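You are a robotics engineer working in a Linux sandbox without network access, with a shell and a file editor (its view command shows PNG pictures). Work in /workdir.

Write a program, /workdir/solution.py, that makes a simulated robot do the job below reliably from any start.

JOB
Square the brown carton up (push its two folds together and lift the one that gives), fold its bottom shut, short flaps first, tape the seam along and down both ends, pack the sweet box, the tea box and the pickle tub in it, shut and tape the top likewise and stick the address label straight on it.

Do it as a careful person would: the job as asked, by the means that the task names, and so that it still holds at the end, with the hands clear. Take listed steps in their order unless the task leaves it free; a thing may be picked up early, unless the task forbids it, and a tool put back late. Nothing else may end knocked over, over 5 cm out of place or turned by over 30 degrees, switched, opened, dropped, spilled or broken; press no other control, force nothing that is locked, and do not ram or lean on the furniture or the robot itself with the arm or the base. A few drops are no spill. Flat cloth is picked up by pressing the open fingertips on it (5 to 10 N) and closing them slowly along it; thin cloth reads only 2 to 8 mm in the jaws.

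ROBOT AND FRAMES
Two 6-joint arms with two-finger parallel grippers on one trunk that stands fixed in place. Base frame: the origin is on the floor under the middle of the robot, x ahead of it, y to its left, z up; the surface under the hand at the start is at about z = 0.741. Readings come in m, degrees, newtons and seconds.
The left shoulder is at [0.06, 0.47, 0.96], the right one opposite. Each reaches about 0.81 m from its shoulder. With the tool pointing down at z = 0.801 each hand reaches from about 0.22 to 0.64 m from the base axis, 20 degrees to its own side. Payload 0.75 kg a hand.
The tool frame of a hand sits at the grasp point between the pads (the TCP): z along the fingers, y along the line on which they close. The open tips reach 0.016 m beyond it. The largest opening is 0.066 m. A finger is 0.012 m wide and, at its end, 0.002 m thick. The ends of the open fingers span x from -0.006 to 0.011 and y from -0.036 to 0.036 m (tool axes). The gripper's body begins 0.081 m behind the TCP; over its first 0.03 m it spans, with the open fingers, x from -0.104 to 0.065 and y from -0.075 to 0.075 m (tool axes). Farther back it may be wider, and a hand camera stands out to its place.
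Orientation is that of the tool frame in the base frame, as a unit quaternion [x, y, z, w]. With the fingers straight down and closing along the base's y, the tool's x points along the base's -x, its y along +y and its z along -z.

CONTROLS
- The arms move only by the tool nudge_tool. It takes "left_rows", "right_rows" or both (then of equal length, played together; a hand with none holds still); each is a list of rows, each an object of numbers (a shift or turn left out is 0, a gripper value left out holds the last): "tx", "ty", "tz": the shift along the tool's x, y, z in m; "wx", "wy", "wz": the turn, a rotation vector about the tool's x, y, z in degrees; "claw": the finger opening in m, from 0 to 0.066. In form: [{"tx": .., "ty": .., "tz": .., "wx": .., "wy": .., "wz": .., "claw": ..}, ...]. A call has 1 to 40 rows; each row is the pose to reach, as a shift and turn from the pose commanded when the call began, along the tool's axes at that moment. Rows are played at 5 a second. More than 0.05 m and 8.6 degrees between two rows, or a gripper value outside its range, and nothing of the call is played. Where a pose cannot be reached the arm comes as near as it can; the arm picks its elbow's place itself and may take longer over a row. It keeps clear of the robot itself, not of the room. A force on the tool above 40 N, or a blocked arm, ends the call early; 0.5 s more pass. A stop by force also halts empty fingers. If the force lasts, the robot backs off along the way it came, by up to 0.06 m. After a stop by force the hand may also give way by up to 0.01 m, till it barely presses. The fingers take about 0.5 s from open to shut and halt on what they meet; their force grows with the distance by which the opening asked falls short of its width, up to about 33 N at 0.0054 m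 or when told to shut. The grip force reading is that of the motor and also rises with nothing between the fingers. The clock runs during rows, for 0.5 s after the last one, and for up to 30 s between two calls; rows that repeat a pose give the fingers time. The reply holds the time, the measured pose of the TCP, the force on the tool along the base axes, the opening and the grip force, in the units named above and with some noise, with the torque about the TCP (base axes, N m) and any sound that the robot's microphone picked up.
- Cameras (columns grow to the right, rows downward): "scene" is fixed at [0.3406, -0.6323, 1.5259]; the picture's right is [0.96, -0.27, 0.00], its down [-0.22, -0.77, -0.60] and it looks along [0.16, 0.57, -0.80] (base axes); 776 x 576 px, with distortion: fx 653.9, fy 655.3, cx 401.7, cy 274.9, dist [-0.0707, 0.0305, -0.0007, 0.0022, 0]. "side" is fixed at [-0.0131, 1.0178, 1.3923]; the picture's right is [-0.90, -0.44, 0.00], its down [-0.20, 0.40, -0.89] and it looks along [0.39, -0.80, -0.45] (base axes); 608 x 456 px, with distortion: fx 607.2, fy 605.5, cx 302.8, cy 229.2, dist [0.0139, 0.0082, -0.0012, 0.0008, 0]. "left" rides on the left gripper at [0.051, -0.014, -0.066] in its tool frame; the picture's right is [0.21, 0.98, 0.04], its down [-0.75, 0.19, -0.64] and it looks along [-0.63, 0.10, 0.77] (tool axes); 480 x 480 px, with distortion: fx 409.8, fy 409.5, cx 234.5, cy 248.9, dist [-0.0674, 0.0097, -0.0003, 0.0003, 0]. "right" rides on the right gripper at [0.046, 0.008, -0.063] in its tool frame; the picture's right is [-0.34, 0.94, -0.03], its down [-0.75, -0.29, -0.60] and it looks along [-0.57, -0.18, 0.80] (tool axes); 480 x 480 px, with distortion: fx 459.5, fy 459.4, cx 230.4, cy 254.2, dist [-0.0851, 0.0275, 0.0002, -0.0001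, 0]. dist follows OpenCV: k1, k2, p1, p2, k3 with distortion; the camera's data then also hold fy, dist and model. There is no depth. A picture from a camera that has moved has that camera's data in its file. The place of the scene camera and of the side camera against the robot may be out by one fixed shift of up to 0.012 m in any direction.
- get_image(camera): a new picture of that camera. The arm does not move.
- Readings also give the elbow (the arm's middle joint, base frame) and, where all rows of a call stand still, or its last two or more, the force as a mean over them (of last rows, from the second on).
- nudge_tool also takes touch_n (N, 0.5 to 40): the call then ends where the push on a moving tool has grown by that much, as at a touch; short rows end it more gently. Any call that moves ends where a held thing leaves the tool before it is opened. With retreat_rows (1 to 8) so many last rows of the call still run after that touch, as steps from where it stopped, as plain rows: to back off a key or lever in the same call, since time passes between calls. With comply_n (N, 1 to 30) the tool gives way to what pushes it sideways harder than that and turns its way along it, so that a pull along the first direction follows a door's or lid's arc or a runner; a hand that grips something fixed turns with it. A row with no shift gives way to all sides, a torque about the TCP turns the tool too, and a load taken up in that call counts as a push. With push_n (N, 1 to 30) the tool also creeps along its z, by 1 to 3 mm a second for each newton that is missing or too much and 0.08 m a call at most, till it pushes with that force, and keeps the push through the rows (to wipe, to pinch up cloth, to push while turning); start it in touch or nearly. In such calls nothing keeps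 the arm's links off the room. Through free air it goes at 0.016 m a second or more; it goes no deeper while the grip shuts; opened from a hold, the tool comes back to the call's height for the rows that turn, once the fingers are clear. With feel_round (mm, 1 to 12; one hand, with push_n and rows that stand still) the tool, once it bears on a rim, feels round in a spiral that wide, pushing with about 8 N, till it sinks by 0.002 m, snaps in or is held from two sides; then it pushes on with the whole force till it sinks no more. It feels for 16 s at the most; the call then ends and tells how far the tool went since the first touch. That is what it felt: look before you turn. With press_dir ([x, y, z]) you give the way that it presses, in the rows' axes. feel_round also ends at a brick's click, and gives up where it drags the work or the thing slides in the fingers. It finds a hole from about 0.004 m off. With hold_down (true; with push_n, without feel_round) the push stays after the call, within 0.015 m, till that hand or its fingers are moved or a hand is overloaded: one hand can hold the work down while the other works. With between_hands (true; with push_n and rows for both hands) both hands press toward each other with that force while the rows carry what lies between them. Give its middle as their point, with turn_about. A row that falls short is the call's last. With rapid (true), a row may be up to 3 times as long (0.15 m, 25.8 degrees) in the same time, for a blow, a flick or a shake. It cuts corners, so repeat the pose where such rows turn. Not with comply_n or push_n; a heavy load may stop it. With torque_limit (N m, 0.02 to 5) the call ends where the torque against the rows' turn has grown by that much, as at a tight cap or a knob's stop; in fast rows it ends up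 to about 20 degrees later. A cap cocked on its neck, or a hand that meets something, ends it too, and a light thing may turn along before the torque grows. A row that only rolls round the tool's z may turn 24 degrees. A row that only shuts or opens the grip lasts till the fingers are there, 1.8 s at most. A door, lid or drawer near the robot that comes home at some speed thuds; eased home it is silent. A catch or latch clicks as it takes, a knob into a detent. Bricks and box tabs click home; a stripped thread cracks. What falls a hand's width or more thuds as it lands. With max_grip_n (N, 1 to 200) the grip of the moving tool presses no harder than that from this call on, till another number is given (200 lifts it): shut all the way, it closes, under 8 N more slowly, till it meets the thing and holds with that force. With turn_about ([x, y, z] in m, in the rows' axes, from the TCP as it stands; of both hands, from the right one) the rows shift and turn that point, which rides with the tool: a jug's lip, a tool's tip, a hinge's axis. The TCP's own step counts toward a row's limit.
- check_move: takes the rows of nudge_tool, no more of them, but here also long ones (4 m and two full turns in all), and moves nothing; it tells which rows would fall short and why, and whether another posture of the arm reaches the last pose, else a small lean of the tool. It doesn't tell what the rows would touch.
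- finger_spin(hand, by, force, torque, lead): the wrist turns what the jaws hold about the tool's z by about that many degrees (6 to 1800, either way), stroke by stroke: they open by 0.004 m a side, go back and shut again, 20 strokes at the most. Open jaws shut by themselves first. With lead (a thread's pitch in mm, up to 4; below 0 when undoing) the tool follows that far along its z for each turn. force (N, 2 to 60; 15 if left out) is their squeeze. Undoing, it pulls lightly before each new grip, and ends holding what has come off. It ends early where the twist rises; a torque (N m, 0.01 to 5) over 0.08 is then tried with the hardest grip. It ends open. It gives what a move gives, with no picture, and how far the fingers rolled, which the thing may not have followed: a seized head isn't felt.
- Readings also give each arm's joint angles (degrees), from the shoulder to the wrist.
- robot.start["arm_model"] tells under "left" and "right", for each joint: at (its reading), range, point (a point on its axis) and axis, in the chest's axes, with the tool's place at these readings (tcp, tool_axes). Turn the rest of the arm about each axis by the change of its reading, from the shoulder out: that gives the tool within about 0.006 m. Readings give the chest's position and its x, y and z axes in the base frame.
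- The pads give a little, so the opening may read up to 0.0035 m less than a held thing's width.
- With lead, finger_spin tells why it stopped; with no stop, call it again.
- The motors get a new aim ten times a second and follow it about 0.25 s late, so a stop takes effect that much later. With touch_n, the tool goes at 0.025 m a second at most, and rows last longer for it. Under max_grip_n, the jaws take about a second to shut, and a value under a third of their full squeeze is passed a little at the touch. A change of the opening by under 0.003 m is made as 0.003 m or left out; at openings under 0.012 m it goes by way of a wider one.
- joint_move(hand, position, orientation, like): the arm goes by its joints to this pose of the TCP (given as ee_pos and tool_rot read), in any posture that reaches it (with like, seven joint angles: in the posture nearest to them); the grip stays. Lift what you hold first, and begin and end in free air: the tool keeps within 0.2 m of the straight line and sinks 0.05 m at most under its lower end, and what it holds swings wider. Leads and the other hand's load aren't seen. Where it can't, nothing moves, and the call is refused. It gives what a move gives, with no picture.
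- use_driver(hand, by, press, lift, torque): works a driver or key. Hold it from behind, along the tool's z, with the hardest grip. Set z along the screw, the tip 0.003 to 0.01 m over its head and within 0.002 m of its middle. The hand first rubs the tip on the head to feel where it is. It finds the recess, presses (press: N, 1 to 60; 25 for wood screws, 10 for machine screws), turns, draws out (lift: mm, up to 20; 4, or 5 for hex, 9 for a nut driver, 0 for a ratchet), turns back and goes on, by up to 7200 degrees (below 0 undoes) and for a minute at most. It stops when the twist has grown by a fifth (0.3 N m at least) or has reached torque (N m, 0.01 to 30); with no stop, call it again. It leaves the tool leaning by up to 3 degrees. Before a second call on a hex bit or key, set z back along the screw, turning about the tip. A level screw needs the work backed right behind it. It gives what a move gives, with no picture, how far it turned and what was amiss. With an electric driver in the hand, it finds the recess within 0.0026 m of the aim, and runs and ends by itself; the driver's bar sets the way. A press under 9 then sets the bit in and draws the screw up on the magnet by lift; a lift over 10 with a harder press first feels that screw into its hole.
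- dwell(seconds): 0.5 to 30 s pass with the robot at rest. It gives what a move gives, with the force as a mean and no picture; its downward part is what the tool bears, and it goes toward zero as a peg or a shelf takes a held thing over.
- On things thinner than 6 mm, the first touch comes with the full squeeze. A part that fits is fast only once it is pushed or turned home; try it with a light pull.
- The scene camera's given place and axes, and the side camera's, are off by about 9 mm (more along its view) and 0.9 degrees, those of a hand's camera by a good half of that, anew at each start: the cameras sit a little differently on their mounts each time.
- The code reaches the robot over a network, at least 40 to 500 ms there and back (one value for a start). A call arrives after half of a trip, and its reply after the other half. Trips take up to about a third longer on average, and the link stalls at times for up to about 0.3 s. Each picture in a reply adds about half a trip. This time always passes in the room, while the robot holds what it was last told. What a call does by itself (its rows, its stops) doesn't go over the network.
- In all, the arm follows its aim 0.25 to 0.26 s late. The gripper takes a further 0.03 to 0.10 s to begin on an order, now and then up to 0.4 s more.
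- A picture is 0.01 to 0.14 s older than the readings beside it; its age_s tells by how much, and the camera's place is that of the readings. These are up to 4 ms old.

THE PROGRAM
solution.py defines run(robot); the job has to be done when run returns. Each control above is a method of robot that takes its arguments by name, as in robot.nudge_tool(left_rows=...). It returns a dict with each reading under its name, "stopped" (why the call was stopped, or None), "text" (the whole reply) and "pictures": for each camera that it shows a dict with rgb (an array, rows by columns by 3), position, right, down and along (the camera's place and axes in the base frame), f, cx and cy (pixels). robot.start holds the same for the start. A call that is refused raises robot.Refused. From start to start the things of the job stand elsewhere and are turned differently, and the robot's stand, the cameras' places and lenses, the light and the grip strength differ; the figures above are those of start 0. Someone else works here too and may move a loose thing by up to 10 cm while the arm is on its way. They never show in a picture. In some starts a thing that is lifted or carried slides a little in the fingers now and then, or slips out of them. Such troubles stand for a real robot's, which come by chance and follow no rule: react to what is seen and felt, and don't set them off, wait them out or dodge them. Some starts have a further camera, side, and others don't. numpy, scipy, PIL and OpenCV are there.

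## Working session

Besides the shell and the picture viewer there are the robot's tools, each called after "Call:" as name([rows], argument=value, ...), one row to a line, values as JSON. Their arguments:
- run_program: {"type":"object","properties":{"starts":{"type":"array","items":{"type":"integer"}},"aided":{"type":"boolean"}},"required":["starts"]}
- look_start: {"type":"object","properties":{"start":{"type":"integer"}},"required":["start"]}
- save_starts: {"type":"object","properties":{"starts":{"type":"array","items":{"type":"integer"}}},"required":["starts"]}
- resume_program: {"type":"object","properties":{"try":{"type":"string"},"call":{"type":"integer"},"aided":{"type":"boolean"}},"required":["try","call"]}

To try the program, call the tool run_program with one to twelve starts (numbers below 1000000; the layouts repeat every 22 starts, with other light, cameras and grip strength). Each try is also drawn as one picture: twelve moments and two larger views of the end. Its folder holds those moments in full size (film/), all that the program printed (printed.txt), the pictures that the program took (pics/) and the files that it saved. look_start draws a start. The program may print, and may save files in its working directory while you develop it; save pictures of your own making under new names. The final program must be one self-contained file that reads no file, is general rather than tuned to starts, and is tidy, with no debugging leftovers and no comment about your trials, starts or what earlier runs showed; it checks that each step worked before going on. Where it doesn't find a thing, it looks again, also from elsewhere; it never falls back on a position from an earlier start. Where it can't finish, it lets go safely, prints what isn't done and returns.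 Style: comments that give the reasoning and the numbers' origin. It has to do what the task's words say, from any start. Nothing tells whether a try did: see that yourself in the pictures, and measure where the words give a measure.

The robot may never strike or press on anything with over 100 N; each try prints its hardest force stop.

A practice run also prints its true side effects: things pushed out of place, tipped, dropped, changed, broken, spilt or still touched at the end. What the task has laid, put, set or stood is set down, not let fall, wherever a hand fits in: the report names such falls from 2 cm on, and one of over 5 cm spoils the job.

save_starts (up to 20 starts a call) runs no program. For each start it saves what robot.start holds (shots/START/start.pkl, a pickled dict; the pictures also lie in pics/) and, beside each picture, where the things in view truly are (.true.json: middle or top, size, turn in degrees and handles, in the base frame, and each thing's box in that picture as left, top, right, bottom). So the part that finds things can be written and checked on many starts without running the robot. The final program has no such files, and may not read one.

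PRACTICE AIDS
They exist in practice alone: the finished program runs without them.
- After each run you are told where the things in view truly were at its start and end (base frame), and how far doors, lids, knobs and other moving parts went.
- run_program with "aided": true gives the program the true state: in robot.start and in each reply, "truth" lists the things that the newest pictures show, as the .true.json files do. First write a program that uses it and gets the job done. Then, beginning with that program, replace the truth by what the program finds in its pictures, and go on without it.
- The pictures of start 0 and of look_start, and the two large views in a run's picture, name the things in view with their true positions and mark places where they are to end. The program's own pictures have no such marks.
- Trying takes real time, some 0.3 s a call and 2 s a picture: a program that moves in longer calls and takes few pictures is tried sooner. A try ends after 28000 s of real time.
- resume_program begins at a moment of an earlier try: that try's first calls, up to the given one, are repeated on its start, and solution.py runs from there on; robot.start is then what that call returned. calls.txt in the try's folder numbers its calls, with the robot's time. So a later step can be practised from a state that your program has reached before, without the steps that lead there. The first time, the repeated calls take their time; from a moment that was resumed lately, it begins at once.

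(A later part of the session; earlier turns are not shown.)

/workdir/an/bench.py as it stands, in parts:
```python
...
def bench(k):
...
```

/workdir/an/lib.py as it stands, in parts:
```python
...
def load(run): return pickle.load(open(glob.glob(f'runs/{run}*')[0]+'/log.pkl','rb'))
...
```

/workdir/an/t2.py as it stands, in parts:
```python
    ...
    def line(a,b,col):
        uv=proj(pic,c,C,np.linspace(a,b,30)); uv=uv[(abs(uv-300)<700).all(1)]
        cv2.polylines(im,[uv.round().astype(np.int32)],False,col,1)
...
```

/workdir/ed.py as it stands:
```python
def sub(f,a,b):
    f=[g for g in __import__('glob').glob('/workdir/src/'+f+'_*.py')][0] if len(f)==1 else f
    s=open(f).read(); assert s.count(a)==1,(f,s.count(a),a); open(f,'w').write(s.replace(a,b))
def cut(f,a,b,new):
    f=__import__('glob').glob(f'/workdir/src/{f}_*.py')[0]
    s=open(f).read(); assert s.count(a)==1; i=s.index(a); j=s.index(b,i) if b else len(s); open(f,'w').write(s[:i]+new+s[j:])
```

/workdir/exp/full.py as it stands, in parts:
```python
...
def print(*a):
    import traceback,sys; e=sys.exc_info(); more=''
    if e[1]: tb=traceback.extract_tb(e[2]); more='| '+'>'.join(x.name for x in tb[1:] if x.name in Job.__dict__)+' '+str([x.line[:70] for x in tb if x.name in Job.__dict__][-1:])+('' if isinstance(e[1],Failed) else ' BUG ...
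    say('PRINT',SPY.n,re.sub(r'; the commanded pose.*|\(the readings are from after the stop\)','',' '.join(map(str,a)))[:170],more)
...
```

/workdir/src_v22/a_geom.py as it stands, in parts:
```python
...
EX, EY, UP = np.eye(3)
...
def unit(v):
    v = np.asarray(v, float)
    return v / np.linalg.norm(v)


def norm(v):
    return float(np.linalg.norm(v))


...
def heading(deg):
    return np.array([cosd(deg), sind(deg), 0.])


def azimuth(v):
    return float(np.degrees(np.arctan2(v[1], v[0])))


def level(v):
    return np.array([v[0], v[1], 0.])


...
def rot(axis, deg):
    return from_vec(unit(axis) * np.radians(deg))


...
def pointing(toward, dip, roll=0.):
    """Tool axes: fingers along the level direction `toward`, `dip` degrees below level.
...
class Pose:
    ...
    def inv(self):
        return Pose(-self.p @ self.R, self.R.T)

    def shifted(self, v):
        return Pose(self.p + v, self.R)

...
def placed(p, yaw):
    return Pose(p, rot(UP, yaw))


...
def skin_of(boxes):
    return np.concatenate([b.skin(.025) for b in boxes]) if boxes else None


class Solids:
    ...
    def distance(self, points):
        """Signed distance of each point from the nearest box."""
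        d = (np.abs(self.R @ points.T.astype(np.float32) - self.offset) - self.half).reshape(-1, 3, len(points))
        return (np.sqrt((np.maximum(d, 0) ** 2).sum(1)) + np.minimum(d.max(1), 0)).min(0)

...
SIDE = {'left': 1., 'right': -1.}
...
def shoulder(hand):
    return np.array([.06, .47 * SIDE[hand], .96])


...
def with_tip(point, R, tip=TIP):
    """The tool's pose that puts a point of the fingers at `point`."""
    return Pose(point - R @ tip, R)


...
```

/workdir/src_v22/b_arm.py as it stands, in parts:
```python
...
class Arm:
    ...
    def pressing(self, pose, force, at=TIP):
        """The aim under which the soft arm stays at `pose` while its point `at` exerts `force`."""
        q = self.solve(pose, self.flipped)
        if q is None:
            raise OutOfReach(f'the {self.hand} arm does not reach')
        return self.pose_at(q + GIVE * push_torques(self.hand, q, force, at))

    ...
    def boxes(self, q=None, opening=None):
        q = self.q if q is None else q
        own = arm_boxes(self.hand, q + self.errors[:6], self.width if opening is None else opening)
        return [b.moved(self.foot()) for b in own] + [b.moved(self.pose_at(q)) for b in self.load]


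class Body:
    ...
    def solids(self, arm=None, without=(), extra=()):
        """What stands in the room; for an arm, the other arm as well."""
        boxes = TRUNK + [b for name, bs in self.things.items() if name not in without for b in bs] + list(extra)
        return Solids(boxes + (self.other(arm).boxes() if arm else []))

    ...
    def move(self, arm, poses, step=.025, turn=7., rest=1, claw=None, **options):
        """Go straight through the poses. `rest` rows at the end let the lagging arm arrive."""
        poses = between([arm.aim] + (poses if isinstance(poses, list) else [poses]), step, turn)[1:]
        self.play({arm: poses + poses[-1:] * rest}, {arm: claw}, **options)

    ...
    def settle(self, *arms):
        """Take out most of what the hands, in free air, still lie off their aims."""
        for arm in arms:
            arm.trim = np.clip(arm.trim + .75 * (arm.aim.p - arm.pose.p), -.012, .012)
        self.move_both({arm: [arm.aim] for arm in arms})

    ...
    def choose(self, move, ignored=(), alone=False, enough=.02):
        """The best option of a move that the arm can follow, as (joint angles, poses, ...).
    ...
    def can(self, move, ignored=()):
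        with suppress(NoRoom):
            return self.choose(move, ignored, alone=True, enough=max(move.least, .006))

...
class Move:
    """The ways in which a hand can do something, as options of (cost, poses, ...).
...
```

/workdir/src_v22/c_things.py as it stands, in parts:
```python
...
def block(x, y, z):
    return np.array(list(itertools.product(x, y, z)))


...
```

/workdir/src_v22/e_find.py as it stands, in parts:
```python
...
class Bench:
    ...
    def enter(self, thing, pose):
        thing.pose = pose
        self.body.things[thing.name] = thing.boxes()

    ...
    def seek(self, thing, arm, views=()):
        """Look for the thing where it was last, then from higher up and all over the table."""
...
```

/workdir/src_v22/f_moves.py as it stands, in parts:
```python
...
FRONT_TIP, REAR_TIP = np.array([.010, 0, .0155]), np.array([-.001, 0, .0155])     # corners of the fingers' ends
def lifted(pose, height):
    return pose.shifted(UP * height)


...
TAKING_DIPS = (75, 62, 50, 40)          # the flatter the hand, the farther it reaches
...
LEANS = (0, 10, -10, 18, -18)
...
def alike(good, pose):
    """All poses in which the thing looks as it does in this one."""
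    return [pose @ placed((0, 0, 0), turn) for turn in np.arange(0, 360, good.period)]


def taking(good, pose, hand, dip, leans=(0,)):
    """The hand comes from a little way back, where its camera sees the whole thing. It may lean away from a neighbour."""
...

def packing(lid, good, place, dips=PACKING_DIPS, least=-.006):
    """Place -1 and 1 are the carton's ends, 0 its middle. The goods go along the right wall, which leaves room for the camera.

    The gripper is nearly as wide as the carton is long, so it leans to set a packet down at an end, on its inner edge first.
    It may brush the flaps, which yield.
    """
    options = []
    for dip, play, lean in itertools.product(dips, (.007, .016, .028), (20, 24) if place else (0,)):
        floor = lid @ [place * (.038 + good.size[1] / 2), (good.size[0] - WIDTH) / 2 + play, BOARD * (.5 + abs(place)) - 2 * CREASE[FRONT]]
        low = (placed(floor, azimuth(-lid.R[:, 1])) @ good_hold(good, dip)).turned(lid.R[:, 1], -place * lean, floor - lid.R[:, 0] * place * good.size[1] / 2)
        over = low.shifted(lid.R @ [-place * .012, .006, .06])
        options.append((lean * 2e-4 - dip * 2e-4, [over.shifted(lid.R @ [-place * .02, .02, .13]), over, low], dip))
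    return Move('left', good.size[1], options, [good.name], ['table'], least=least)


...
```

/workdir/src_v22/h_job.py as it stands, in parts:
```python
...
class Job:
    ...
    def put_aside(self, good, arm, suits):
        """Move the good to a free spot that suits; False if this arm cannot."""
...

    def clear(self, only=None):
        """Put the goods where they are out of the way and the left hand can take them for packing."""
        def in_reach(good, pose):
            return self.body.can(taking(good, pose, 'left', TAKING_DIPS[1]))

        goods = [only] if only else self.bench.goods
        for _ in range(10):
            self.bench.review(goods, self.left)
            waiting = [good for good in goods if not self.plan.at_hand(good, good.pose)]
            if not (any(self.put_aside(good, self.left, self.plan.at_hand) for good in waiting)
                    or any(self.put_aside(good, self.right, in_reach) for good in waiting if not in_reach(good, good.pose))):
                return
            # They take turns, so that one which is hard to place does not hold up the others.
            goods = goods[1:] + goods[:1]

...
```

View /workdir/v/m.png

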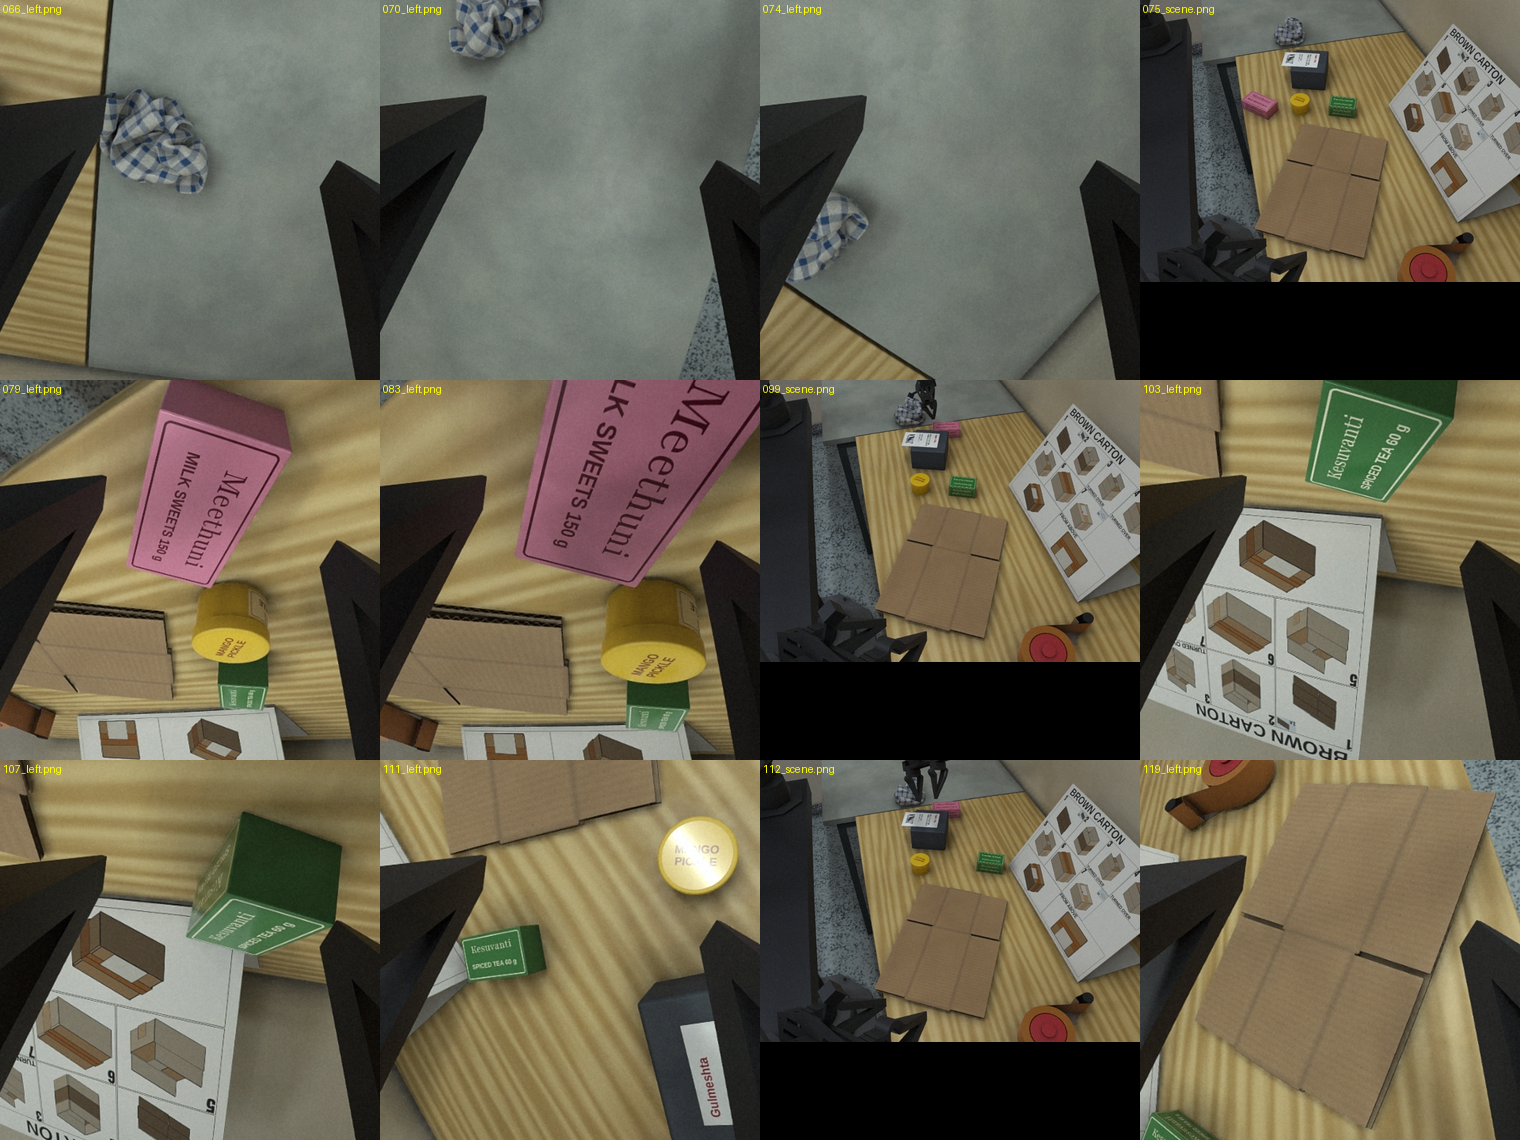

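```bash
cd /workdir && cat > an/far2.py <<'E'
import dev
from dev import *
from an.bench import bench
rng=np.random.default_rng(1); out=[]
for k in map(int,sys.argv[1:]):
    b,B=bench(k); line=[]
    for g in B.goods:
        p0=g.pose; bad=n=0
        others=b.solids(without=['table',g.name])
        for _ in range(60):
            pose=placed(p0.p+rng.uniform(.05,.1)*heading(rng.uniform(0,360)),azimuth(p0.R[:,0])+rng.normal(0,8))
            pts=skin_of(g.boxes(pose))
            if others.distance(pts).min()<.008 or (B.table.inv()@pts)[:,0].min()<0: continue
            n+=1; B.enter(g,pose)
            if not any(b.can(taking(g,pose,h,d,LEANS)) for h in SIDE for d in TAKING_DIPS):
                bad+=1; out.append((k,g.name,pose.p,azimuth(pose.R[:,0])))
        B.enter(g,p0); line.append(f'{g.name} {bad}/{n}')
    print(k,*line,sep=' | ',flush=True)
pickle.dump(out,open(f'/tmp/far_{sys.argv[1]}.pkl','wb'))
E
(./py an/far2.py $(seq 0 10) > /tmp/f1.txt &  ./py an/far2.py $(seq 11 21) > /tmp/f2.txt; wait); cat /tmp/f1.txt /tmp/f2.txt
```

```text
0 | sweet box 0/21 | tea box 0/30 | pickle tub 0/50
1 | sweet box 0/47 | tea box 0/33 | pickle tub 0/37
2 | sweet box 0/0 | tea box 0/17 | pickle tub 0/58
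3 | sweet box 0/40 | tea box 0/45 | pickle tub 0/32
4 | sweet box 0/11 | tea box 23/33 | pickle tub 0/9
5 | sweet box 0/22 | tea box 0/49 | pickle tub 0/27
6 | sweet box 0/38 | tea box 0/57 | pickle tub 0/44
7 | sweet box 0/31 | tea box 0/31 | pickle tub 0/44
8 | sweet box 0/32 | tea box 0/28 | pickle tub 0/25
9 | sweet box 0/14 | tea box 0/29 | pickle tub 0/51
10 | sweet box 0/38 | tea box 0/27 | pickle tub 0/38
11 | sweet box 0/19 | tea box 0/23 | pickle tub 0/49
12 | sweet box 0/44 | tea box 11/37 | pickle tub 0/52
13 | sweet box 0/24 | tea box 0/22 | pickle tub 0/41
14 | sweet box 0/49 | tea box 0/31 | pickle tub 0/8
15 | sweet box 0/0 | tea box 0/17 | pickle tub 0/37
16 | sweet box 0/45 | tea box 0/14 | pickle tub 0/11
17 | sweet box 0/50 | tea box 0/29 | pickle tub 0/34
18 | sweet box 0/17 | tea box 0/56 | pickle tub 0/26
19 | sweet box 0/26 | tea box 0/43 | pickle tub 0/27
20 | sweet box 0/22 | tea box 0/18 | pickle tub 0/59
21 | sweet box 0/17 | tea box 0/7 | pickle tub 0/37
```

```bash
cd /workdir && cat > an/far3.py <<'E'
import dev
from dev import *
from an.bench import bench
cases=pickle.load(open('/tmp/far_0.pkl','rb'))+pickle.load(open('/tmp/far_11.pkl','rb'))
cases.append((4,'tea box',np.array([.701,.029,cases[0][2][2]]),153))
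pickle.dump(cases,open('an/farcases.pkl','wb'))
for k,name,p,yaw in cases:
    b,B=bench(k); g=B.goods[1]; B.enter(g,placed(p,yaw)); res=[]
    for h in SIDE:
        best=None
        for short,lean,dip in sorted(itertools.product((0,.015,.03),(0,10,-10,18,-18,26,-26,34,-34),(75,62,50,40,32,26)),key=lambda t:t[0]*500+abs(t[1])+max(0,40-t[2])*.5):
            m=taking(g,g.pose,h,dip,(lean,))
            m.options=[(c,[q.shifted(-short*s.R[:,0]) for q in w]) for (c,w),s in zip(m.options,alike(g,g.pose))]
            if b.can(m): best=(short,lean,dip); break
        why=[n for n in b.things if any(b.can(taking(g,g.pose,h,d,LEANS),[n]) for d in TAKING_DIPS)]
        res.append(f'{h} d={norm(level(p-shoulder(h))):.3f} off={(azimuth(p-shoulder(h))-yaw+90)%180-90:.0f} {best} {why}')
    print(k,np.round(p[:2],3),round(yaw),g.size,*res,sep=' | ')
E
./py an/far3.py
```

```text
4 | [0.65 0.  ] | 164 | [0.08 0.05 0.04] | left d=0.754 off=-23 (0.03, -34, 50) [] | right d=0.758 off=54 None []
4 | [0.59 0.1 ] | 154 | [0.08 0.05 0.04] | left d=0.651 off=-9 (0, 26, 62) ['address label'] | right d=0.778 off=73 None []
4 | [0.68 0.06] | 142 | [0.08 0.05 0.04] | left d=0.747 off=5 None [] | right d=0.817 off=78 None []
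4 | [0.68 0.03] | 168 | [0.08 0.05 0.04] | left d=0.761 off=-24 (0.03, -26, 40) [] | right d=0.791 off=50 None []
4 | [0.65 0.1 ] | 155 | [0.08 0.05 0.04] | left d=0.693 off=-7 None ['address label'] | right d=0.820 off=69 None []
4 | [0.7  0.07] | 160 | [0.08 0.05 0.04] | left d=0.760 off=-12 None [] | right d=0.839 off=59 None []
4 | [ 0.65 -0.02] | 158 | [0.08 0.05 0.04] | left d=0.768 off=-18 None [] | right d=0.739 off=59 None []
4 | [0.69 0.06] | 147 | [0.08 0.05 0.04] | left d=0.753 off=0 None [] | right d=0.824 off=73 None []
4 | [0.7  0.06] | 148 | [0.08 0.05 0.04] | left d=0.761 off=-1 None [] | right d=0.836 off=71 None []
4 | [0.67 0.  ] | 144 | [0.08 0.05 0.04] | left d=0.765 off=-1 None [] | right d=0.768 off=74 None []
4 | [ 0.69 -0.03] | 151 | [0.08 0.05 0.04] | left d=0.802 off=-10 None [] | right d=0.764 off=64 None []
4 | [ 0.66 -0.01] | 163 | [0.08 0.05 0.04] | left d=0.769 off=-22 None [] | right d=0.760 off=54 None []
4 | [ 0.65 -0.01] | 159 | [0.08 0.05 0.04] | left d=0.756 off=-18 (0.03, -18, 40) [] | right d=0.748 off=59 None []
4 | [ 0.67 -0.  ] | 165 | [0.08 0.05 0.04] | left d=0.769 off=-23 None [] | right d=0.765 off=52 None []
4 | [0.59 0.1 ] | 150 | [0.08 0.05 0.04] | left d=0.648 off=-5 (0, 26, 62) ['address label'] | right d=0.778 off=77 None []
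4 | [ 0.65 -0.03] | 158 | [0.08 0.05 0.04] | left d=0.772 off=-18 None [] | right d=0.739 off=58 None []
4 | [0.66 0.12] | 161 | [0.08 0.05 0.04] | left d=0.697 off=-12 None ['address label'] | right d=0.842 off=63 None []
4 | [ 0.69 -0.02] | 162 | [0.08 0.05 0.04] | left d=0.798 off=-20 None [] | right d=0.777 off=53 None []
4 | [0.7  0.09] | 148 | [0.08 0.05 0.04] | left d=0.743 off=1 None [] | right d=0.845 off=73 None []
4 | [0.7  0.07] | 164 | [0.08 0.05 0.04] | left d=0.760 off=-16 (0.03, -18, 40) [] | right d=0.840 off=56 None []
4 | [0.59 0.1 ] | 157 | [0.08 0.05 0.04] | left d=0.644 off=-12 (0, 26, 62) ['address label'] | right d=0.779 off=70 None []
4 | [0.69 0.03] | 152 | [0.08 0.05 0.04] | left d=0.768 off=-7 None [] | right d=0.800 off=66 None []
4 | [0.66 0.05] | 152 | [0.08 0.05 0.04] | left d=0.736 off=-7 (0.015, 0, 40) [] | right d=0.793 off=69 None []
12 | [0.77 0.24] | -161 | [0.08 0.05 0.04] | left d=0.748 off=-37 None [] | right d=1.004 off=26 None []
12 | [0.77 0.28] | -158 | [0.08 0.05 0.04] | left d=0.734 off=-36 (0.03, -18, 50) [] | right d=1.034 off=25 None []
12 | [0.76 0.3 ] | -163 | [0.08 0.05 0.04] | left d=0.725 off=-30 (0.015, -10, 40) [] | right d=1.041 off=31 None []
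12 | [0.76 0.2 ] | -164 | [0.08 0.05 0.04] | left d=0.750 off=-36 None [] | right d=0.973 off=28 None []
12 | [0.77 0.27] | -165 | [0.08 0.05 0.04] | left d=0.739 off=-31 (0.03, -18, 50) [] | right d=1.026 off=31 None []
12 | [0.74 0.23] | -160 | [0.08 0.05 0.04] | left d=0.719 off=-40 None [] | right d=0.972 off=26 None []
12 | [0.77 0.26] | -153 | [0.08 0.05 0.04] | left d=0.739 off=-43 None [] | right d=1.018 off=19 None []
12 | [0.76 0.24] | -167 | [0.08 0.05 0.04] | left d=0.740 off=-31 (0.03, -34, 62) [] | right d=0.998 off=32 None []
12 | [0.74 0.26] | -160 | [0.08 0.05 0.04] | left d=0.716 off=-37 (0, -26, 50) ['address label'] | right d=1.002 off=27 None []
12 | [0.76 0.25] | -162 | [0.08 0.05 0.04] | left d=0.729 off=-35 (0, -34, 50) [] | right d=1.005 off=28 None []
12 | [0.77 0.23] | -164 | [0.08 0.05 0.04] | left d=0.750 off=-34 None [] | right d=0.999 off=29 None []
4 | [0.7  0.03] | 153 | [0.08 0.05 0.04] | left d=0.778 off=-8 None [] | right d=0.812 off=65 None []
```

```bash
cd /workdir && diff -rq src src_v22; cat > e102.py <<'E'
from ed import sub
sub('f','''def packing(lid, good, place''','''def raking(good, shift):
    """The left fingertips, pressed on the near end of a good, draw it along. The hand steepens, or the wrist would come straight."""
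    point = min(good.pose @ (block((-.33, .33), (0,), (1,)) * good.size), key=lambda p: norm(p - shoulder('left')))
    options = []
    for dip in (65, 55, 47, 41, 36, 33):
        start, end = (with_tip(p, pointing(p - shoulder('left'), dip + more, 180), FRONT_TIP) for p, more in ((point, 0), (point + shift, 18)))
        options.append((-dip * 2e-4, [lifted(start, .025), start, end, lifted(end, .04)]))
    return Move('left', 0., options, [good.name], ['table'])


def packing(lid, good, place''')
sub('h','''    def clear(self, only=None):''','''    def rake(self, good):
        """Draw a good that lies too far off or too close to something to where the left hand can take it. Gives whether it did."""
        def in_reach(shift):
            return any(body.can(taking(good, good.pose.shifted(shift), 'left', dip, LEANS)) for dip in TAKING_DIPS)

        def will_do(shift):
            swept = [box for share in (.33, .67, 1) for box in good.boxes(good.pose.shifted(share * shift))]
            return others.distance(skin_of(swept)).min() > .003 and body.can(raking(good, shift)) and in_reach(shift) and in_reach(.85 * shift)

        body, arm, others = self.body, self.left, self.body.solids(without=['table', good.name])
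        inward = azimuth(shoulder('left') - good.pose.p)
        shifts = [far * heading(inward + turn) for turn in sorted(range(-120, 121, 10), key=abs) for far in (.1, .08, .12, .06, .04)]
        if in_reach(0) or (shift := next(filter(will_do, shifts), None)) is None:
            return False
        (_, start, end, away), = body.begin(raking(good, shift))
        body.settle(arm)
        body.move(arm, [start, arm.pressing(start, -6 * UP), arm.pressing(end, 3 * unit(shift) - 6 * UP)], step=.008)
        body.move(arm, [end, away])
        self.bench.enter(good, good.pose.shifted(shift))
        self.bench.seek(good, arm)
        return True

    def clear(self, only=None):''')
sub('h','''                    or any(self.put_aside(good, self.right, in_reach) for good in waiting if not in_reach(good, good.pose))):''','''                    or any(self.put_aside(good, self.right, in_reach) or self.rake(good) for good in waiting if not in_reach(good, good.pose))):''')
E
grep -q "def raking" src/f_moves.py || ./py e102.py
cat > an/far4.py <<'E'
import dev
from dev import *
from an.bench import bench
class Got(Exception): pass
ok=0
cases=pickle.load(open('an/farcases.pkl','rb'))
for k,name,p,yaw in cases:
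    b,B=bench(k); g=B.goods[1]; B.enter(g,placed(p,yaw))
    for o in (B.goods[0],B.goods[2]): del b.things[o.name]
    job=Job.__new__(Job); job.body=b; job.bench=B; job.left,job.right=b.arms
    def begin(m):
        w=b.choose(m,alone=True)[1]; raise Got(np.round(w[2].p-w[1].p,3)[:2],round(np.degrees(np.arcsin(-w[1].R[2,2]))))
    b.begin=begin; t=time.time()
    try: r=job.rake(g)
    except Got as e: r=e.args; ok+=1
    print(k,np.round(p[:2],3),round(yaw),f"d={norm(level(p-shoulder('left'))):.3f}",r,f'{time.time()-t:.1f}s')
print(ok,len(cases))
E
./py an/far4.py; grep -n "def pointing" -A8 src/a_geom.py; grep -n "def with_tip" -A4 src/a_geom.py; grep -n "def look" -A28 src/d_sight.py
```

```text
4 [0.65 0.  ] 164 d=0.754 (array([-0.07,  0.06]), 41) 0.0s
4 [0.59 0.1 ] 154 d=0.651 (array([-0.09,  0.02]), 65) 0.2s
4 [0.68 0.06] 142 d=0.747 False 0.4s
4 [0.68 0.03] 168 d=0.761 (array([-0.08,  0.06]), 41) 0.0s
4 [0.65 0.1 ] 155 d=0.693 (array([-0.1 , -0.02]), 65) 0.1s
4 [0.7  0.07] 160 d=0.760 False 0.3s
4 [ 0.65 -0.02] 158 d=0.768 (array([-0.07,  0.06]), 36) 0.0s
4 [0.69 0.06] 147 d=0.753 False 0.4s
4 [0.7  0.06] 148 d=0.761 False 0.3s
4 [0.67 0.  ] 144 d=0.765 (array([-0.07,  0.06]), 41) 0.0s
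4 [ 0.69 -0.03] 151 d=0.802 False 0.1s
4 [ 0.66 -0.01] 163 d=0.769 (array([-0.07,  0.06]), 36) 0.0s
4 [ 0.65 -0.01] 159 d=0.756 (array([-0.07,  0.06]), 41) 0.0s
4 [ 0.67 -0.  ] 165 d=0.769 (array([-0.07,  0.06]), 36) 0.0s
4 [0.59 0.1 ] 150 d=0.648 (array([-0.09,  0.02]), 65) 0.1s
4 [ 0.65 -0.03] 158 d=0.772 (array([-0.07,  0.06]), 36) 0.0s
4 [0.66 0.12] 161 d=0.697 (array([-0.11, -0.04]), 65) 0.1s
4 [ 0.69 -0.02] 162 d=0.798 False 0.1s
4 [0.7  0.09] 148 d=0.743 False 0.3s
4 [0.7  0.07] 164 d=0.760 False 0.3s
4 [0.59 0.1 ] 157 d=0.644 (array([-0.09,  0.02]), 65) 0.2s
4 [0.69 0.03] 152 d=0.768 (array([-0.04,  0.03]), 36) 0.0s
4 [0.66 0.05] 152 d=0.736 (array([-0.04,  0.03]), 47) 0.1s
12 [0.77 0.24] -161 d=0.748 (array([-0.09,  0.03]), 47) 0.0s
12 [0.77 0.28] -158 d=0.734 (array([-0.09,  0.02]), 47) 0.0s
12 [0.76 0.3 ] -163 d=0.725 (array([-0.09,  0.02]), 55) 0.0s
12 [0.76 0.2 ] -164 d=0.750 False 0.2s
12 [0.77 0.27] -165 d=0.739 (array([-0.09,  0.03]), 47) 0.0s
12 [0.74 0.23] -160 d=0.719 False 0.2s
12 [0.77 0.26] -153 d=0.739 (array([-0.09,  0.03]), 47) 0.0s
12 [0.76 0.24] -167 d=0.740 (array([-0.09,  0.03]), 47) 0.0s
12 [0.74 0.26] -160 d=0.716 (array([-0.09,  0.03]), 55) 0.0s
12 [0.76 0.25] -162 d=0.729 (array([-0.09,  0.03]), 55) 0.0s
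12 [0.77 0.23] -164 d=0.750 (array([-0.09,  0.03]), 36) 0.0s
4 [0.7  0.03] 153 d=0.778 False 0.2s
24 35
97:def pointing(toward, dip, roll=0.):
98-    """Tool axes: fingers along the level direction `toward`, `dip` degrees below level.
99-
100-    At roll 0 the hand's camera is on top (or ahead, for a dip of 90); at 180 underneath.
101-    """
102-    d = unit(level(toward))
103-    return axes_zx(d * cosd(dip) - UP * sind(dip), d * sind(dip) + UP * cosd(dip)) @ rot(UP, roll)
104-
105-
265:def with_tip(point, R, tip=TIP):
266-    """The tool's pose that puts a point of the fingers at `point`."""
267-    return Pose(point - R @ tip, R)
268-
269-
257:    def look(self, arm, target, distance, swerve=0., dip=60., roll=None):
258-        """A picture of `target` by the hand's camera, as nearly as the arm can from the given side.
259-
260-        swerve: how far the view's heading departs from that of the arm; roll: 180 has the camera under the hand.
261-        """
262-        body, side, options = self.body, SIDE[arm.hand], []
263-        rolls = [(abs(d) * 5e-5, roll + d) for d in (0, -20, 20)] if roll is not None else [(0, r) for r in range(45, 360, 45)]
264-        for turn, lower, (cost, r) in itertools.product((0, -15, 15, -30, 30), (0, 8, 16, 24, 32, -8), rolls):
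265-            along = heading(azimuth(target - shoulder(arm.hand)) + side * (swerve + turn))
266-            along = along * cosd(dip - lower) - UP * sind(dip - lower)
267-            # The fingers fill the picture's lower corners, so the target is put above its middle.
268-            R = axes_zx(along, np.cross(along, UP)) @ rot(UP, side * r) @ rot(EX, -6)
269-            options.append((cost + abs(turn) * 1e-4 + abs(lower) * 1.5e-4, [Pose(target - along * distance, R) @ self.mounts[arm].inv()]))
270-        body.begin(Move(arm.hand, OPEN, options, load=arm.load, least=.015))
271-        arm.idle = True
272-        return self.picture(arm)
273-
274-    def tones(self, view, points):
275-        """The tones of the points without the camera's cast; not a number where the view does not show them."""
276-        return np.where(view.sees(points)[:, None], view.tones_at(view.pixels(points)), np.nan)
277-
278-    def learn_casts(self, views, card):
279-        """From points that lie on the carton."""
280-        for arm in {view.arm for view in views} - set(self.body.casts):
281-            seen = np.concatenate([self.tones(view, card) for view in views if view.arm is arm])
282-            self.body.casts[arm] = FIRST_CAST + (np.nanmedian([*seen, CARD_TONE], axis=0) - CARD_TONE) * [0, 1, 1]
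283-
284-    def coloured(self, view, colour, bar):
285-        """A mask of the pixels that have this colour. Glare pales things and they tint what is near, so there are two bars, 0 and 1."""
```

```bash
cd /workdir && cat > an/far5.py <<'E'
import dev
from dev import *
from an.bench import bench
cases=pickle.load(open('an/farcases.pkl','rb'))
for j in (2,5,7,18,19,26,28,34):
    k,name,p,yaw=cases[j]
    b,B=bench(k); g=B.goods[1]; B.enter(g,placed(p,yaw))
    for o in (B.goods[0],B.goods[2]): del b.things[o.name]
    others=b.solids(without=['table',g.name]); inward=azimuth(shoulder('left')-g.pose.p)
    print(j,k,np.round(p,3),round(yaw))
    for far in (.04,.06,.1,.13):
        row=[]
        for turn in range(-60,61,15):
            s=far*heading(inward+turn)
            sw=[box for t in (.33,.67,1) for box in g.boxes(g.pose.shifted(t*s))]
            row.append(f'{turn}:'+('F' if others.distance(skin_of(sw)).min()>.003 else '-')+('K' if b.can(raking(g,s)) else 'k' if b.can(raking(g,s),list(b.things)) else '-')+('R' if any(b.can(taking(g,g.pose.shifted(s),'left',d,LEANS)) for d in TAKING_DIPS) else '-'))
        print('  ',far,*row)
E
./py an/far5.py
```

```text
2 4 [0.68 0.06 0.74] 142
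   0.04 -60:Fk- -45:Fk- -30:Fk- -15:Fk- 0:Fk- 15:FkR 30:FkR 45:FkR 60:FkR
   0.06 -60:Fk- -45:Fk- -30:Fk- -15:Fk- 0:Fk- 15:FkR 30:FkR 45:FkR 60:FkR
   0.1 -60:Fk- -45:Fk- -30:-k- -15:-k- 0:-k- 15:FkR 30:FkR 45:FkR 60:FkR
   0.13 -60:Fk- -45:-k- -30:-k- -15:-k- 0:-k- 15:FkR 30:FkR 45:FkR 60:-kR
5 4 [0.7  0.07 0.74] 160
   0.04 -60:F-- -45:Fk- -30:Fk- -15:Fk- 0:Fk- 15:FkR 30:FkR 45:Fk- 60:F--
   0.06 -60:Fk- -45:Fk- -30:Fk- -15:Fk- 0:Fk- 15:FkR 30:FkR 45:FkR 60:Fk-
   0.1 -60:Fk- -45:Fk- -30:Fk- -15:-k- 0:-k- 15:Fk- 30:FkR 45:FkR 60:FkR
   0.13 -60:Fk- -45:Fk- -30:-k- -15:-k- 0:-k- 15:Fk- 30:FkR 45:FkR 60:FkR
7 4 [0.69 0.06 0.74] 147
   0.04 -60:Fk- -45:Fk- -30:Fk- -15:Fk- 0:Fk- 15:Fk- 30:FkR 45:FkR 60:Fk-
   0.06 -60:Fk- -45:Fk- -30:Fk- -15:Fk- 0:Fk- 15:FkR 30:FkR 45:FkR 60:FkR
   0.1 -60:Fk- -45:Fk- -30:Fk- -15:-k- 0:-k- 15:FkR 30:FkR 45:FkR 60:FkR
   0.13 -60:Fk- -45:Fk- -30:-k- -15:-k- 0:-k- 15:FkR 30:FkR 45:FkR 60:FkR
18 4 [0.7  0.09 0.74] 148
   0.04 -60:F-- -45:Fk- -30:Fk- -15:Fk- 0:Fk- 15:Fk- 30:Fk- 45:Fk- 60:F-R
   0.06 -60:Fk- -45:Fk- -30:Fk- -15:Fk- 0:Fk- 15:Fk- 30:Fk- 45:FkR 60:FkR
   0.1 -60:Fk- -45:Fk- -30:-k- -15:-k- 0:-k- 15:-k- 30:FkR 45:FkR 60:FkR
   0.13 -60:Fk- -45:-k- -30:-k- -15:-k- 0:-k- 15:-k- 30:FkR 45:FkR 60:FkR
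19 4 [0.7  0.07 0.74] 164
   0.04 -60:F-- -45:Fk- -30:Fk- -15:Fk- 0:FkR 15:Fk- 30:FkR 45:Fk- 60:F--
   0.06 -60:Fk- -45:Fk- -30:Fk- -15:Fk- 0:Fk- 15:FkR 30:FkR 45:Fk- 60:Fk-
   0.1 -60:Fk- -45:Fk- -30:Fk- -15:-k- 0:-k- 15:Fk- 30:FkR 45:FkR 60:FkR
   0.13 -60:Fk- -45:Fk- -30:-k- -15:-k- 0:-k- 15:Fk- 30:FkR 45:FkR 60:FkR
26 12 [0.76 0.2  0.74] -164
   0.04 -60:Fk- -45:Fk- -30:Fk- -15:-k- 0:-k- 15:-k- 30:-k- 45:-k- 60:-k-
   0.06 -60:FkR -45:FkR -30:FkR -15:-k- 0:-k- 15:-k- 30:-k- 45:-k- 60:-k-
   0.1 -60:FkR -45:FkR -30:FkR -15:-kR 0:-k- 15:-k- 30:-k- 45:-k- 60:-k-
   0.13 -60:FkR -45:FkR -30:FkR -15:-kR 0:-kR 15:-k- 30:-k- 45:-k- 60:-k-
28 12 [0.74 0.23 0.74] -160
   0.04 -60:FkR -45:FkR -30:-kR -15:-k- 0:-k- 15:-k- 30:-k- 45:-k- 60:-k-
   0.06 -60:FkR -45:FkR -30:-kR -15:-kR 0:-k- 15:-k- 30:-k- 45:-k- 60:-k-
   0.1 -60:FkR -45:FkR -30:FkR -15:-kR 0:-kR 15:-k- 30:-k- 45:-k- 60:-k-
   0.13 -60:FkR -45:FkR -30:FkR -15:FkR 0:-kR 15:-k- 30:-k- 45:-k- 60:-k-
34 4 [0.7  0.03 0.74] 153
   0.04 -60:F-- -45:F-- -30:F-- -15:F-- 0:F-- 15:F-- 30:F-- 45:F-- 60:F--
   0.06 -60:F-- -45:F-- -30:F-- -15:F-R 0:F-R 15:F-R 30:F-R 45:F-- 60:F--
   0.1 -60:F-- -45:F-- -30:F-- -15:F-- 0:F-R 15:F-R 30:F-R 45:F-R 60:F--
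   0.13 -60:F-- -45:F-- -30:F-- -15:--- 0:F-- 15:F-R 30:F-R 45:F-R 60:--R
```

```bash
cd /workdir && cat > e103.py <<'E'
from ed import sub
sub('f','''    point = min(good.pose @ (block((-.33, .33), (0,), (1,)) * good.size), key=lambda p: norm(p - shoulder('left')))
    options = []
    for dip in (65, 55, 47, 41, 36, 33):
        start, end = (with_tip(p, pointing(p - shoulder('left'), dip + more, 180), FRONT_TIP) for p, more in ((point, 0), (point + shift, 18)))
        options.append((-dip * 2e-4, [lifted(start, .025), start, end, lifted(end, .04)]))''','''    point = min(good.pose @ (block((-.36, .36), (0,), (1,)) * good.size), key=lambda p: norm(p - shoulder('left')))
    options = []
    for dip, roll in itertools.product((65, 55, 47, 41, 37, 34), (180, 90, -90, 0)):
        start, end = (with_tip(p, pointing(p - shoulder('left'), dip + more, roll)) for p, more in ((point, 0), (point + shift, 18)))
        options.append((-dip * 2e-4, [lifted(start, .025), start, end, lifted(end, .04)]))''')
E
./py e103.py; ./py an/far4.py
```

```text
4 [0.65 0.  ] 164 d=0.754 (array([-0.07,  0.06]), 47) 0.0s
4 [0.59 0.1 ] 154 d=0.651 (array([-0.09,  0.02]), 65) 0.2s
4 [0.68 0.06] 142 d=0.747 False 1.1s
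4 [0.68 0.03] 168 d=0.761 (array([-0.08,  0.06]), 47) 0.0s
4 [0.65 0.1 ] 155 d=0.693 (array([-0.1 , -0.02]), 65) 0.1s
4 [0.7  0.07] 160 d=0.760 False 1.2s
4 [ 0.65 -0.02] 158 d=0.768 (array([-0.07,  0.06]), 41) 0.0s
4 [0.69 0.06] 147 d=0.753 False 1.2s
4 [0.7  0.06] 148 d=0.761 False 1.1s
4 [0.67 0.  ] 144 d=0.765 (array([-0.07,  0.06]), 41) 0.0s
4 [ 0.69 -0.03] 151 d=0.802 False 0.4s
4 [ 0.66 -0.01] 163 d=0.769 (array([-0.07,  0.06]), 41) 0.0s
4 [ 0.65 -0.01] 159 d=0.756 (array([-0.07,  0.06]), 47) 0.0s
4 [ 0.67 -0.  ] 165 d=0.769 (array([-0.07,  0.06]), 41) 0.0s
4 [0.59 0.1 ] 150 d=0.648 (array([-0.09,  0.02]), 65) 0.2s
4 [ 0.65 -0.03] 158 d=0.772 (array([-0.07,  0.06]), 37) 0.0s
4 [0.66 0.12] 161 d=0.697 (array([-0.1 , -0.06]), 65) 0.2s
4 [ 0.69 -0.02] 162 d=0.798 False 0.4s
4 [0.7  0.09] 148 d=0.743 False 1.1s
4 [0.7  0.07] 164 d=0.760 False 1.1s
4 [0.59 0.1 ] 157 d=0.644 (array([-0.09,  0.02]), 65) 0.2s
4 [0.69 0.03] 152 d=0.768 (array([-0.08,  0.06]), 41) 0.0s
4 [0.66 0.05] 152 d=0.736 (array([-0.06,  0.04]), 55) 0.1s
12 [0.77 0.24] -161 d=0.748 (array([-0.09,  0.03]), 47) 0.0s
12 [0.77 0.28] -158 d=0.734 (array([-0.09,  0.02]), 55) 0.0s
12 [0.76 0.3 ] -163 d=0.725 (array([-0.09,  0.02]), 55) 0.0s
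12 [0.76 0.2 ] -164 d=0.750 False 0.7s
12 [0.77 0.27] -165 d=0.739 (array([-0.09,  0.03]), 55) 0.0s
12 [0.74 0.23] -160 d=0.719 False 0.6s
12 [0.77 0.26] -153 d=0.739 (array([-0.09,  0.03]), 47) 0.0s
12 [0.76 0.24] -167 d=0.740 (array([-0.09,  0.03]), 47) 0.0s
12 [0.74 0.26] -160 d=0.716 (array([-0.09,  0.03]), 55) 0.0s
12 [0.76 0.25] -162 d=0.729 (array([-0.09,  0.03]), 55) 0.0s
12 [0.77 0.23] -164 d=0.750 (array([-0.09,  0.03]), 47) 0.0s
4 [0.7  0.03] 153 d=0.778 (array([-0.06,  0.04]), 37) 0.1s
25 35
```

```bash
cd /workdir && cat > e104.py <<'E'
from ed import sub
sub('f','''    for dip, roll in itertools.product((65, 55, 47, 41, 37, 34), (180, 90, -90, 0)):
        start, end = (with_tip(p, pointing(p - shoulder('left'), dip + more, roll)) for p, more in ((point, 0), (point + shift, 18)))
        options.append((-dip * 2e-4, [lifted(start, .025), start, end, lifted(end, .04)]))
    return Move('left', 0., options, [good.name], ['table'])''','''    for dip, swerve, roll in itertools.product((65, 55, 50, 45, 41, 37), (0, 20, -20), (180, 90, -90)):
        start, end = (with_tip(p, pointing(rot(UP, swerve) @ (p - shoulder('left')), dip + more, roll)) for p, more in ((point, 0), (point + shift, 18)))
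        options.append(((abs(swerve) - dip) * 2e-4, [lifted(start, .025), start, end, lifted(end, .04)]))
    return Move('left', 0., options, [good.name], ['table'], least=0.)''')
E
./py e104.py; ./py an/far4.py | grep -v "array" ; cat mk.sh; sed -n 1,129p src/dbg.py; sed -n 84,112p runs/107_start422/calls.txt
```

```text
4 [ 0.69 -0.03] 151 d=0.802 False 0.9s
4 [ 0.69 -0.02] 162 d=0.798 False 1.0s
12 [0.76 0.2 ] -164 d=0.750 False 1.8s
32 35
if [ $1 = full ]; then X=; else X=exp/$1.py; fi
cat src/[a-z]_*.py src/dbg.py exp/full.py $X > solution.py
[ -n "$4" ] && echo "PRE='''$4'''" >> solution.py
if [ -n "$2" ]; then D=$(ls -d runs/$2 2>/dev/null || ls -d runs/$2*); if [ -f $D/ck/$3.pkl ]; then cp $D/ck/$3.pkl resume.pkl; else cp $D/ck_$3.pkl resume.pkl && grep "CK $3 " $D/log.txt; fi; fi
python3 -m py_compile solution.py


# ---- development only
import pickle, os, time, copy
LOG=open('log.txt','w')
def say(*a): LOG.write(' '.join(map(str,a))+'\n'); LOG.flush()
def I(v): return str(np.round(v).astype(int).tolist()).replace(' ','')
CAL0={'left':[-0.09,0.02,0.19,0.56,0.13,-2.86,-8.57,0.21,6.25,-0.09,0.04,0.03,2.84,0.75,2.34,-0.08,0.21,0.06],
'right':[0.28,-0.13,0.06,-2.52,-0.42,4.32,5.52,-3.94,-2.94,0.1,-0.03,0.05,-1.08,3.73,2.43,0.1,0.57,0.19]}
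def cal0(h):
    z=np.array(CAL0[h]); return np.r_[np.radians(z[:6]),z[12:15]/1e3-[0,0,.001],np.radians(z[15:18]),z[6:9]/1e3,np.radians(z[9:12])]
class Spy:
    def __init__(s,robot,n=0,truth=None):
        s.r=robot; s.start=robot.start; s.Refused=robot.Refused; s.n=n; s.log=[]; s.T=dict(truth or {}); s.now={}; s.body=None; s.eat(robot.start,'start',{})
    def eat(s,r,kind,kw):
        s.now={t['name']:t for t in r.get('truth') or []}; s.T.update(s.now)
        if kind=='get_image':
            os.makedirs('p',exist_ok=True)
            for c,p in r['pictures'].items():
                if 'mock' not in os.getcwd(): cv2.imwrite(f'p/{s.n:03d}_{c}.png',p['rgb'][...,::-1])
        elif kind!='start':
            extra=[l for l in r['text'].split('\n') if not l.startswith(('time:','left_','right_','chest')) and not any(k in l for k in('allow a turn','stops so far'))]
            if extra: say('TEXT',s.n,extra)
        s.log.append(dict(n=s.n,kind=kind,kw=kw,reply=r,errors=[a.errors.copy() for a in s.body.arms] if s.body else None))
    def __getattr__(s,name):
        if name.startswith('__'): raise AttributeError(name)
        def call(**kw):
            try: r=getattr(s.r,name)(**kw)
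            except s.Refused as e:
                say('REFUSED',name,str(e)[:200]); raise
            s.n+=1; s.eat(r,name,kw); return r
        return call
    def carton(s,tag=''):
        c=s.T['brown carton']; g=lambda n:(lambda v:'?' if v is None else round(v))(s.now.get('brown carton '+n,{}).get('now'))
        say(f"{tag} #{s.n} C{I(np.array(c['centre'])*1e3)} yaw {c.get('yaw')} tilt {c.get('tilt')} wall {s.wall()} botLRFB {[g(n+' bottom flap') for n in('left','right','front','back')]} top {[g(n+' top flap') for n in('left','right','front','back')]}".replace("'","").replace(', ',','))
    def wall(s):
        for n,f in(('left',1),('right',1),('back',-1)):
            if f'brown carton {n} wall' in s.now: return round(90+f*(s.now[f'brown carton {n} wall']['now']-90),1)
def show(tag,*arms):
    for a in arms: say(f"{tag} #{SPY.n} {a.hand[0]} e={I((a.pose.p-a.aim.p)*1e3)} er={I(np.degrees(to_vec(a.pose.R@a.aim.R.T)))} F={I(a.force)} w={a.width}")
def checkpoint(job,name):
    b=getattr(job,'body',job); r=b.robot; b.robot=None
    pickle.dump((SPY.n,SPY.T,job),open(f'ck_{name}.pkl','wb')); b.robot=r; say(f'== CK {name} #{SPY.n} t={b.reply["time"]}')
def begin(robot,make):
    global SPY
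    import sys,types
    m=sys.modules.get(Pose.__module__) or sys.modules.setdefault(Pose.__module__,types.ModuleType(Pose.__module__))
    for k,v in list(globals().items()):
        if isinstance(v,type) and v.__module__==Pose.__module__: setattr(m,k,v)
    if robot.start.get('time')==0:
        SPY=Spy(robot); job=make(SPY)
    else:
        n,T,job=unp('/workdir/resume.pkl'); SPY=Spy(robot,n,T); getattr(job,'body',job).robot=SPY
    SPY.body=getattr(job,'body',job)
    return job
def tbox(t,grow=0):
    h=np.array(t['size'])/2+grow; return [Box(placed(t['centre'],t['yaw']),*zip(-h,h))]
def world0(b):
    for a in b.arms: a.errors=cal0(a.hand); a.take_stock()
    b.things={n:tbox(SPY.T[n]) for n in('sweet box','tea box','pickle tub')}
    b.things['table']=[Box(Pose(),(.15,1.2),(-1,1),(.6,.741))]
    b.things['feeder']=[Box(placed((.62,.147,.741),-93),(-.06,.06),(-.075,.07),(0,.076))]
    b.things['leaflet']=[Box(placed((.83,-.214,.741),-93),(-.21,.21),(-.1,.1),(0,.265))]
    b.things['gun']=[x.moved(placed((.468,-.494,.770),21)) for x in GUN_BOXES]
GUN_BOXES=[Box(Pose(),(-.153,-.02),(-.027,-.007),(-.017,.017)),*[Box(placed((.036,.01,0),y),(-.053,.053),(-.021,.021),(-.029,.026)) for y in(0,45,90,135)],Box(Pose(),(.09,.153),(-.062,.02),(-.029,.029))]
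def run(robot):
    global JOB
    t0=time.time(); JOB=job=begin(robot,MAKE)
    try: main(job)
    except Exception:
        import traceback,sys; e=sys.exc_info(); tb=traceback.extract_tb(e[2]); say('EXC',SPY.n,repr(e[1]),'>'.join(x.name for x in tb[2:]),'|',[x.line[:150] for x in tb if x.name in Job.__dict__][-1:],'' if isinstance(e[1],Failed) else tb[-1].line)
    finally:
        pickle.dump(SPY.log,open('log.pkl','wb')); say('real',round(time.time()-t0))
MAKE=Body
def true_carton(b,look=True):
    if look: b.robot.get_image(camera='scene')
    T={n[13:]:t for n,t in SPY.now.items() if n.startswith('brown carton')}; N=('front','right','back','left')
    c=Carton(Pose(),SPY.wall()); A=[];B=[]
    for k,n in enumerate(N):
        t=T.get(n+' wall' if k else '')
        if t: A.append(c.wall(k).p); B.append(t['centre'])
        for e,en in((-1,'bottom'),(1,'top')):
            t=T.get(f'{n} {en} flap'); c.flaps[k,e]=SPY.T.get(f'brown carton {n} {en} flap',{'now':0})['now']
            if t: A.append(c.flap_box(k,e).pose.p); B.append(t['centre'])
    A,B=np.array(A),np.array(B); R=Rotation.align_vectors(B-B.mean(0),A-A.mean(0))[0].as_matrix()
    c.pose=Pose(B.mean(0)-R@A.mean(0),R); err=abs(c.pose@A-B).max()
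    if err>.002: say('model err',err)
    b.things['carton']=c.boxes(); b.c=c
    return c
class Unp(pickle.Unpickler):
    def find_class(s,m,n): return globals()[n] if m in('<run_path>','__main__','builtins') and n in globals() else super().find_class(m,n)
def unp(f): return Unp(open(f,'rb')).load()
_begin=Body.begin
def begin_why(self,m,*a,**k):
    try: return _begin(self,m,*a,**k)
    except NoRoom as e:
        import sys
        if not QUIET and sys._getframe(1).f_code.co_name!='look': say('WHY',e); why(self,m,k.get('alone'))
        raise
QUIET=False
def why(b,m,alone=False,ignored=()):
    out=[]; arm=getattr(b,m.hand); load=skin_of(m.load); far=Solids([Box(Pose(),(9,10),(9,10),(9,10))])
    S={n:Solids(v) for n,v in {**b.things,'trunk':TRUNK,**({} if alone else {'other':b.other(arm).boxes()})}.items() if n not in (*m.ignores,*ignored)}
    for j,o in enumerate(m.options):
        poses=between(o[1],.04,12.)
        for f in(0,1):
            path=arm.follow(poses,f)
            if path is None:
                n=next(n for n in range(len(poses)) if arm.follow(poses[max(n-1,0):n+1],f) is None); q=arm.solve(poses[n],f)
                out.append((-1+n/len(poses)*.5,f'opt{j} f{f} reach {n}/{len(poses)} p={I(poses[n].p*1e3)} q={None if q is None else I(np.degrees(q))}'))
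            else:
                g,n,name=min((arm.clearance(q,m.opening,s,far if name in m.touches else s,load),n,name) for n,q in enumerate(path) for name,s in S.items())
                out.append((g,f'opt{j} f{f} gap {g:.3f} to {name} at {n}/{len(poses)} p={I(poses[n].p*1e3)}'))
    for _,t in sorted(out)[::-1][:1]: say('WHY',arm.hand,t)
Body.begin=begin_why
def row(tag,*arms):
    c=SPY.T['brown carton']; g=lambda n:(lambda v:'?' if v is None else round(v))(SPY.now.get('brown carton '+n,{}).get('now'))
    say(f"{tag} #{SPY.n} "+' '.join(f"{a.hand[0]} e{I((a.pose.p-a.aim.p)*1e3)} F{I(a.force)}" for a in arms)+f" C{I(np.array(c['centre'])*1e3)} y{c.get('yaw'):.0f} t{c.get('tilt')} w{SPY.wall()} {[g(n+f' {ROWEND} flap') for n in('left','right','front','back')]}".replace("'","").replace(', ',','))
ROWEND='bottom'
_note=Body.note
JOB=None
def note_ck(self,reply):
    ok=_note(self,reply)
    if JOB is not None and 'mock' not in os.getcwd():
        os.makedirs('ck',exist_ok=True); r=self.robot; self.robot=None; pickle.dump((SPY.n,SPY.T,JOB),open(f'ck/{SPY.n}.pkl','wb')); self.robot=r
    return ok
Body.note=note_ck
Arm.grasp=0.; Job.gun_shift=Pose()
Job.gun_way=None; Thing.middle=np.array([-.02,0,.04])
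84 144.9 s get_image
85 146.9 s joint_move
86 148.3 s joint_move
87 149.5 s dwell
88 149.8 s get_image
89 151.6 s nudge_tool
90 152.9 s dwell
91 153.1 s get_image
92 154.8 s nudge_tool
93 157.0 s joint_move
94 158.3 s dwell
95 158.5 s get_image
96 158.9 s get_image
97 161.5 s joint_move
98 163.9 s joint_move
99 166.3 s joint_move
100 168.5 s joint_move
101 169.8 s dwell
102 170.0 s get_image
103 171.8 s joint_move
104 173.0 s dwell
105 173.3 s get_image
106 173.7 s get_image
107 175.2 s get_image
108 176.9 s joint_move
109 178.1 s dwell
110 178.4 s get_image
111 178.8 s get_image
112 182.3 s joint_move
```

```bash
cd /workdir && cat src/[a-z]_*.py > solution.py && python3 /tmp/unused.py | head -3
```

```text
unused def run
unused arg corners size
3066 lines; longest 171
```

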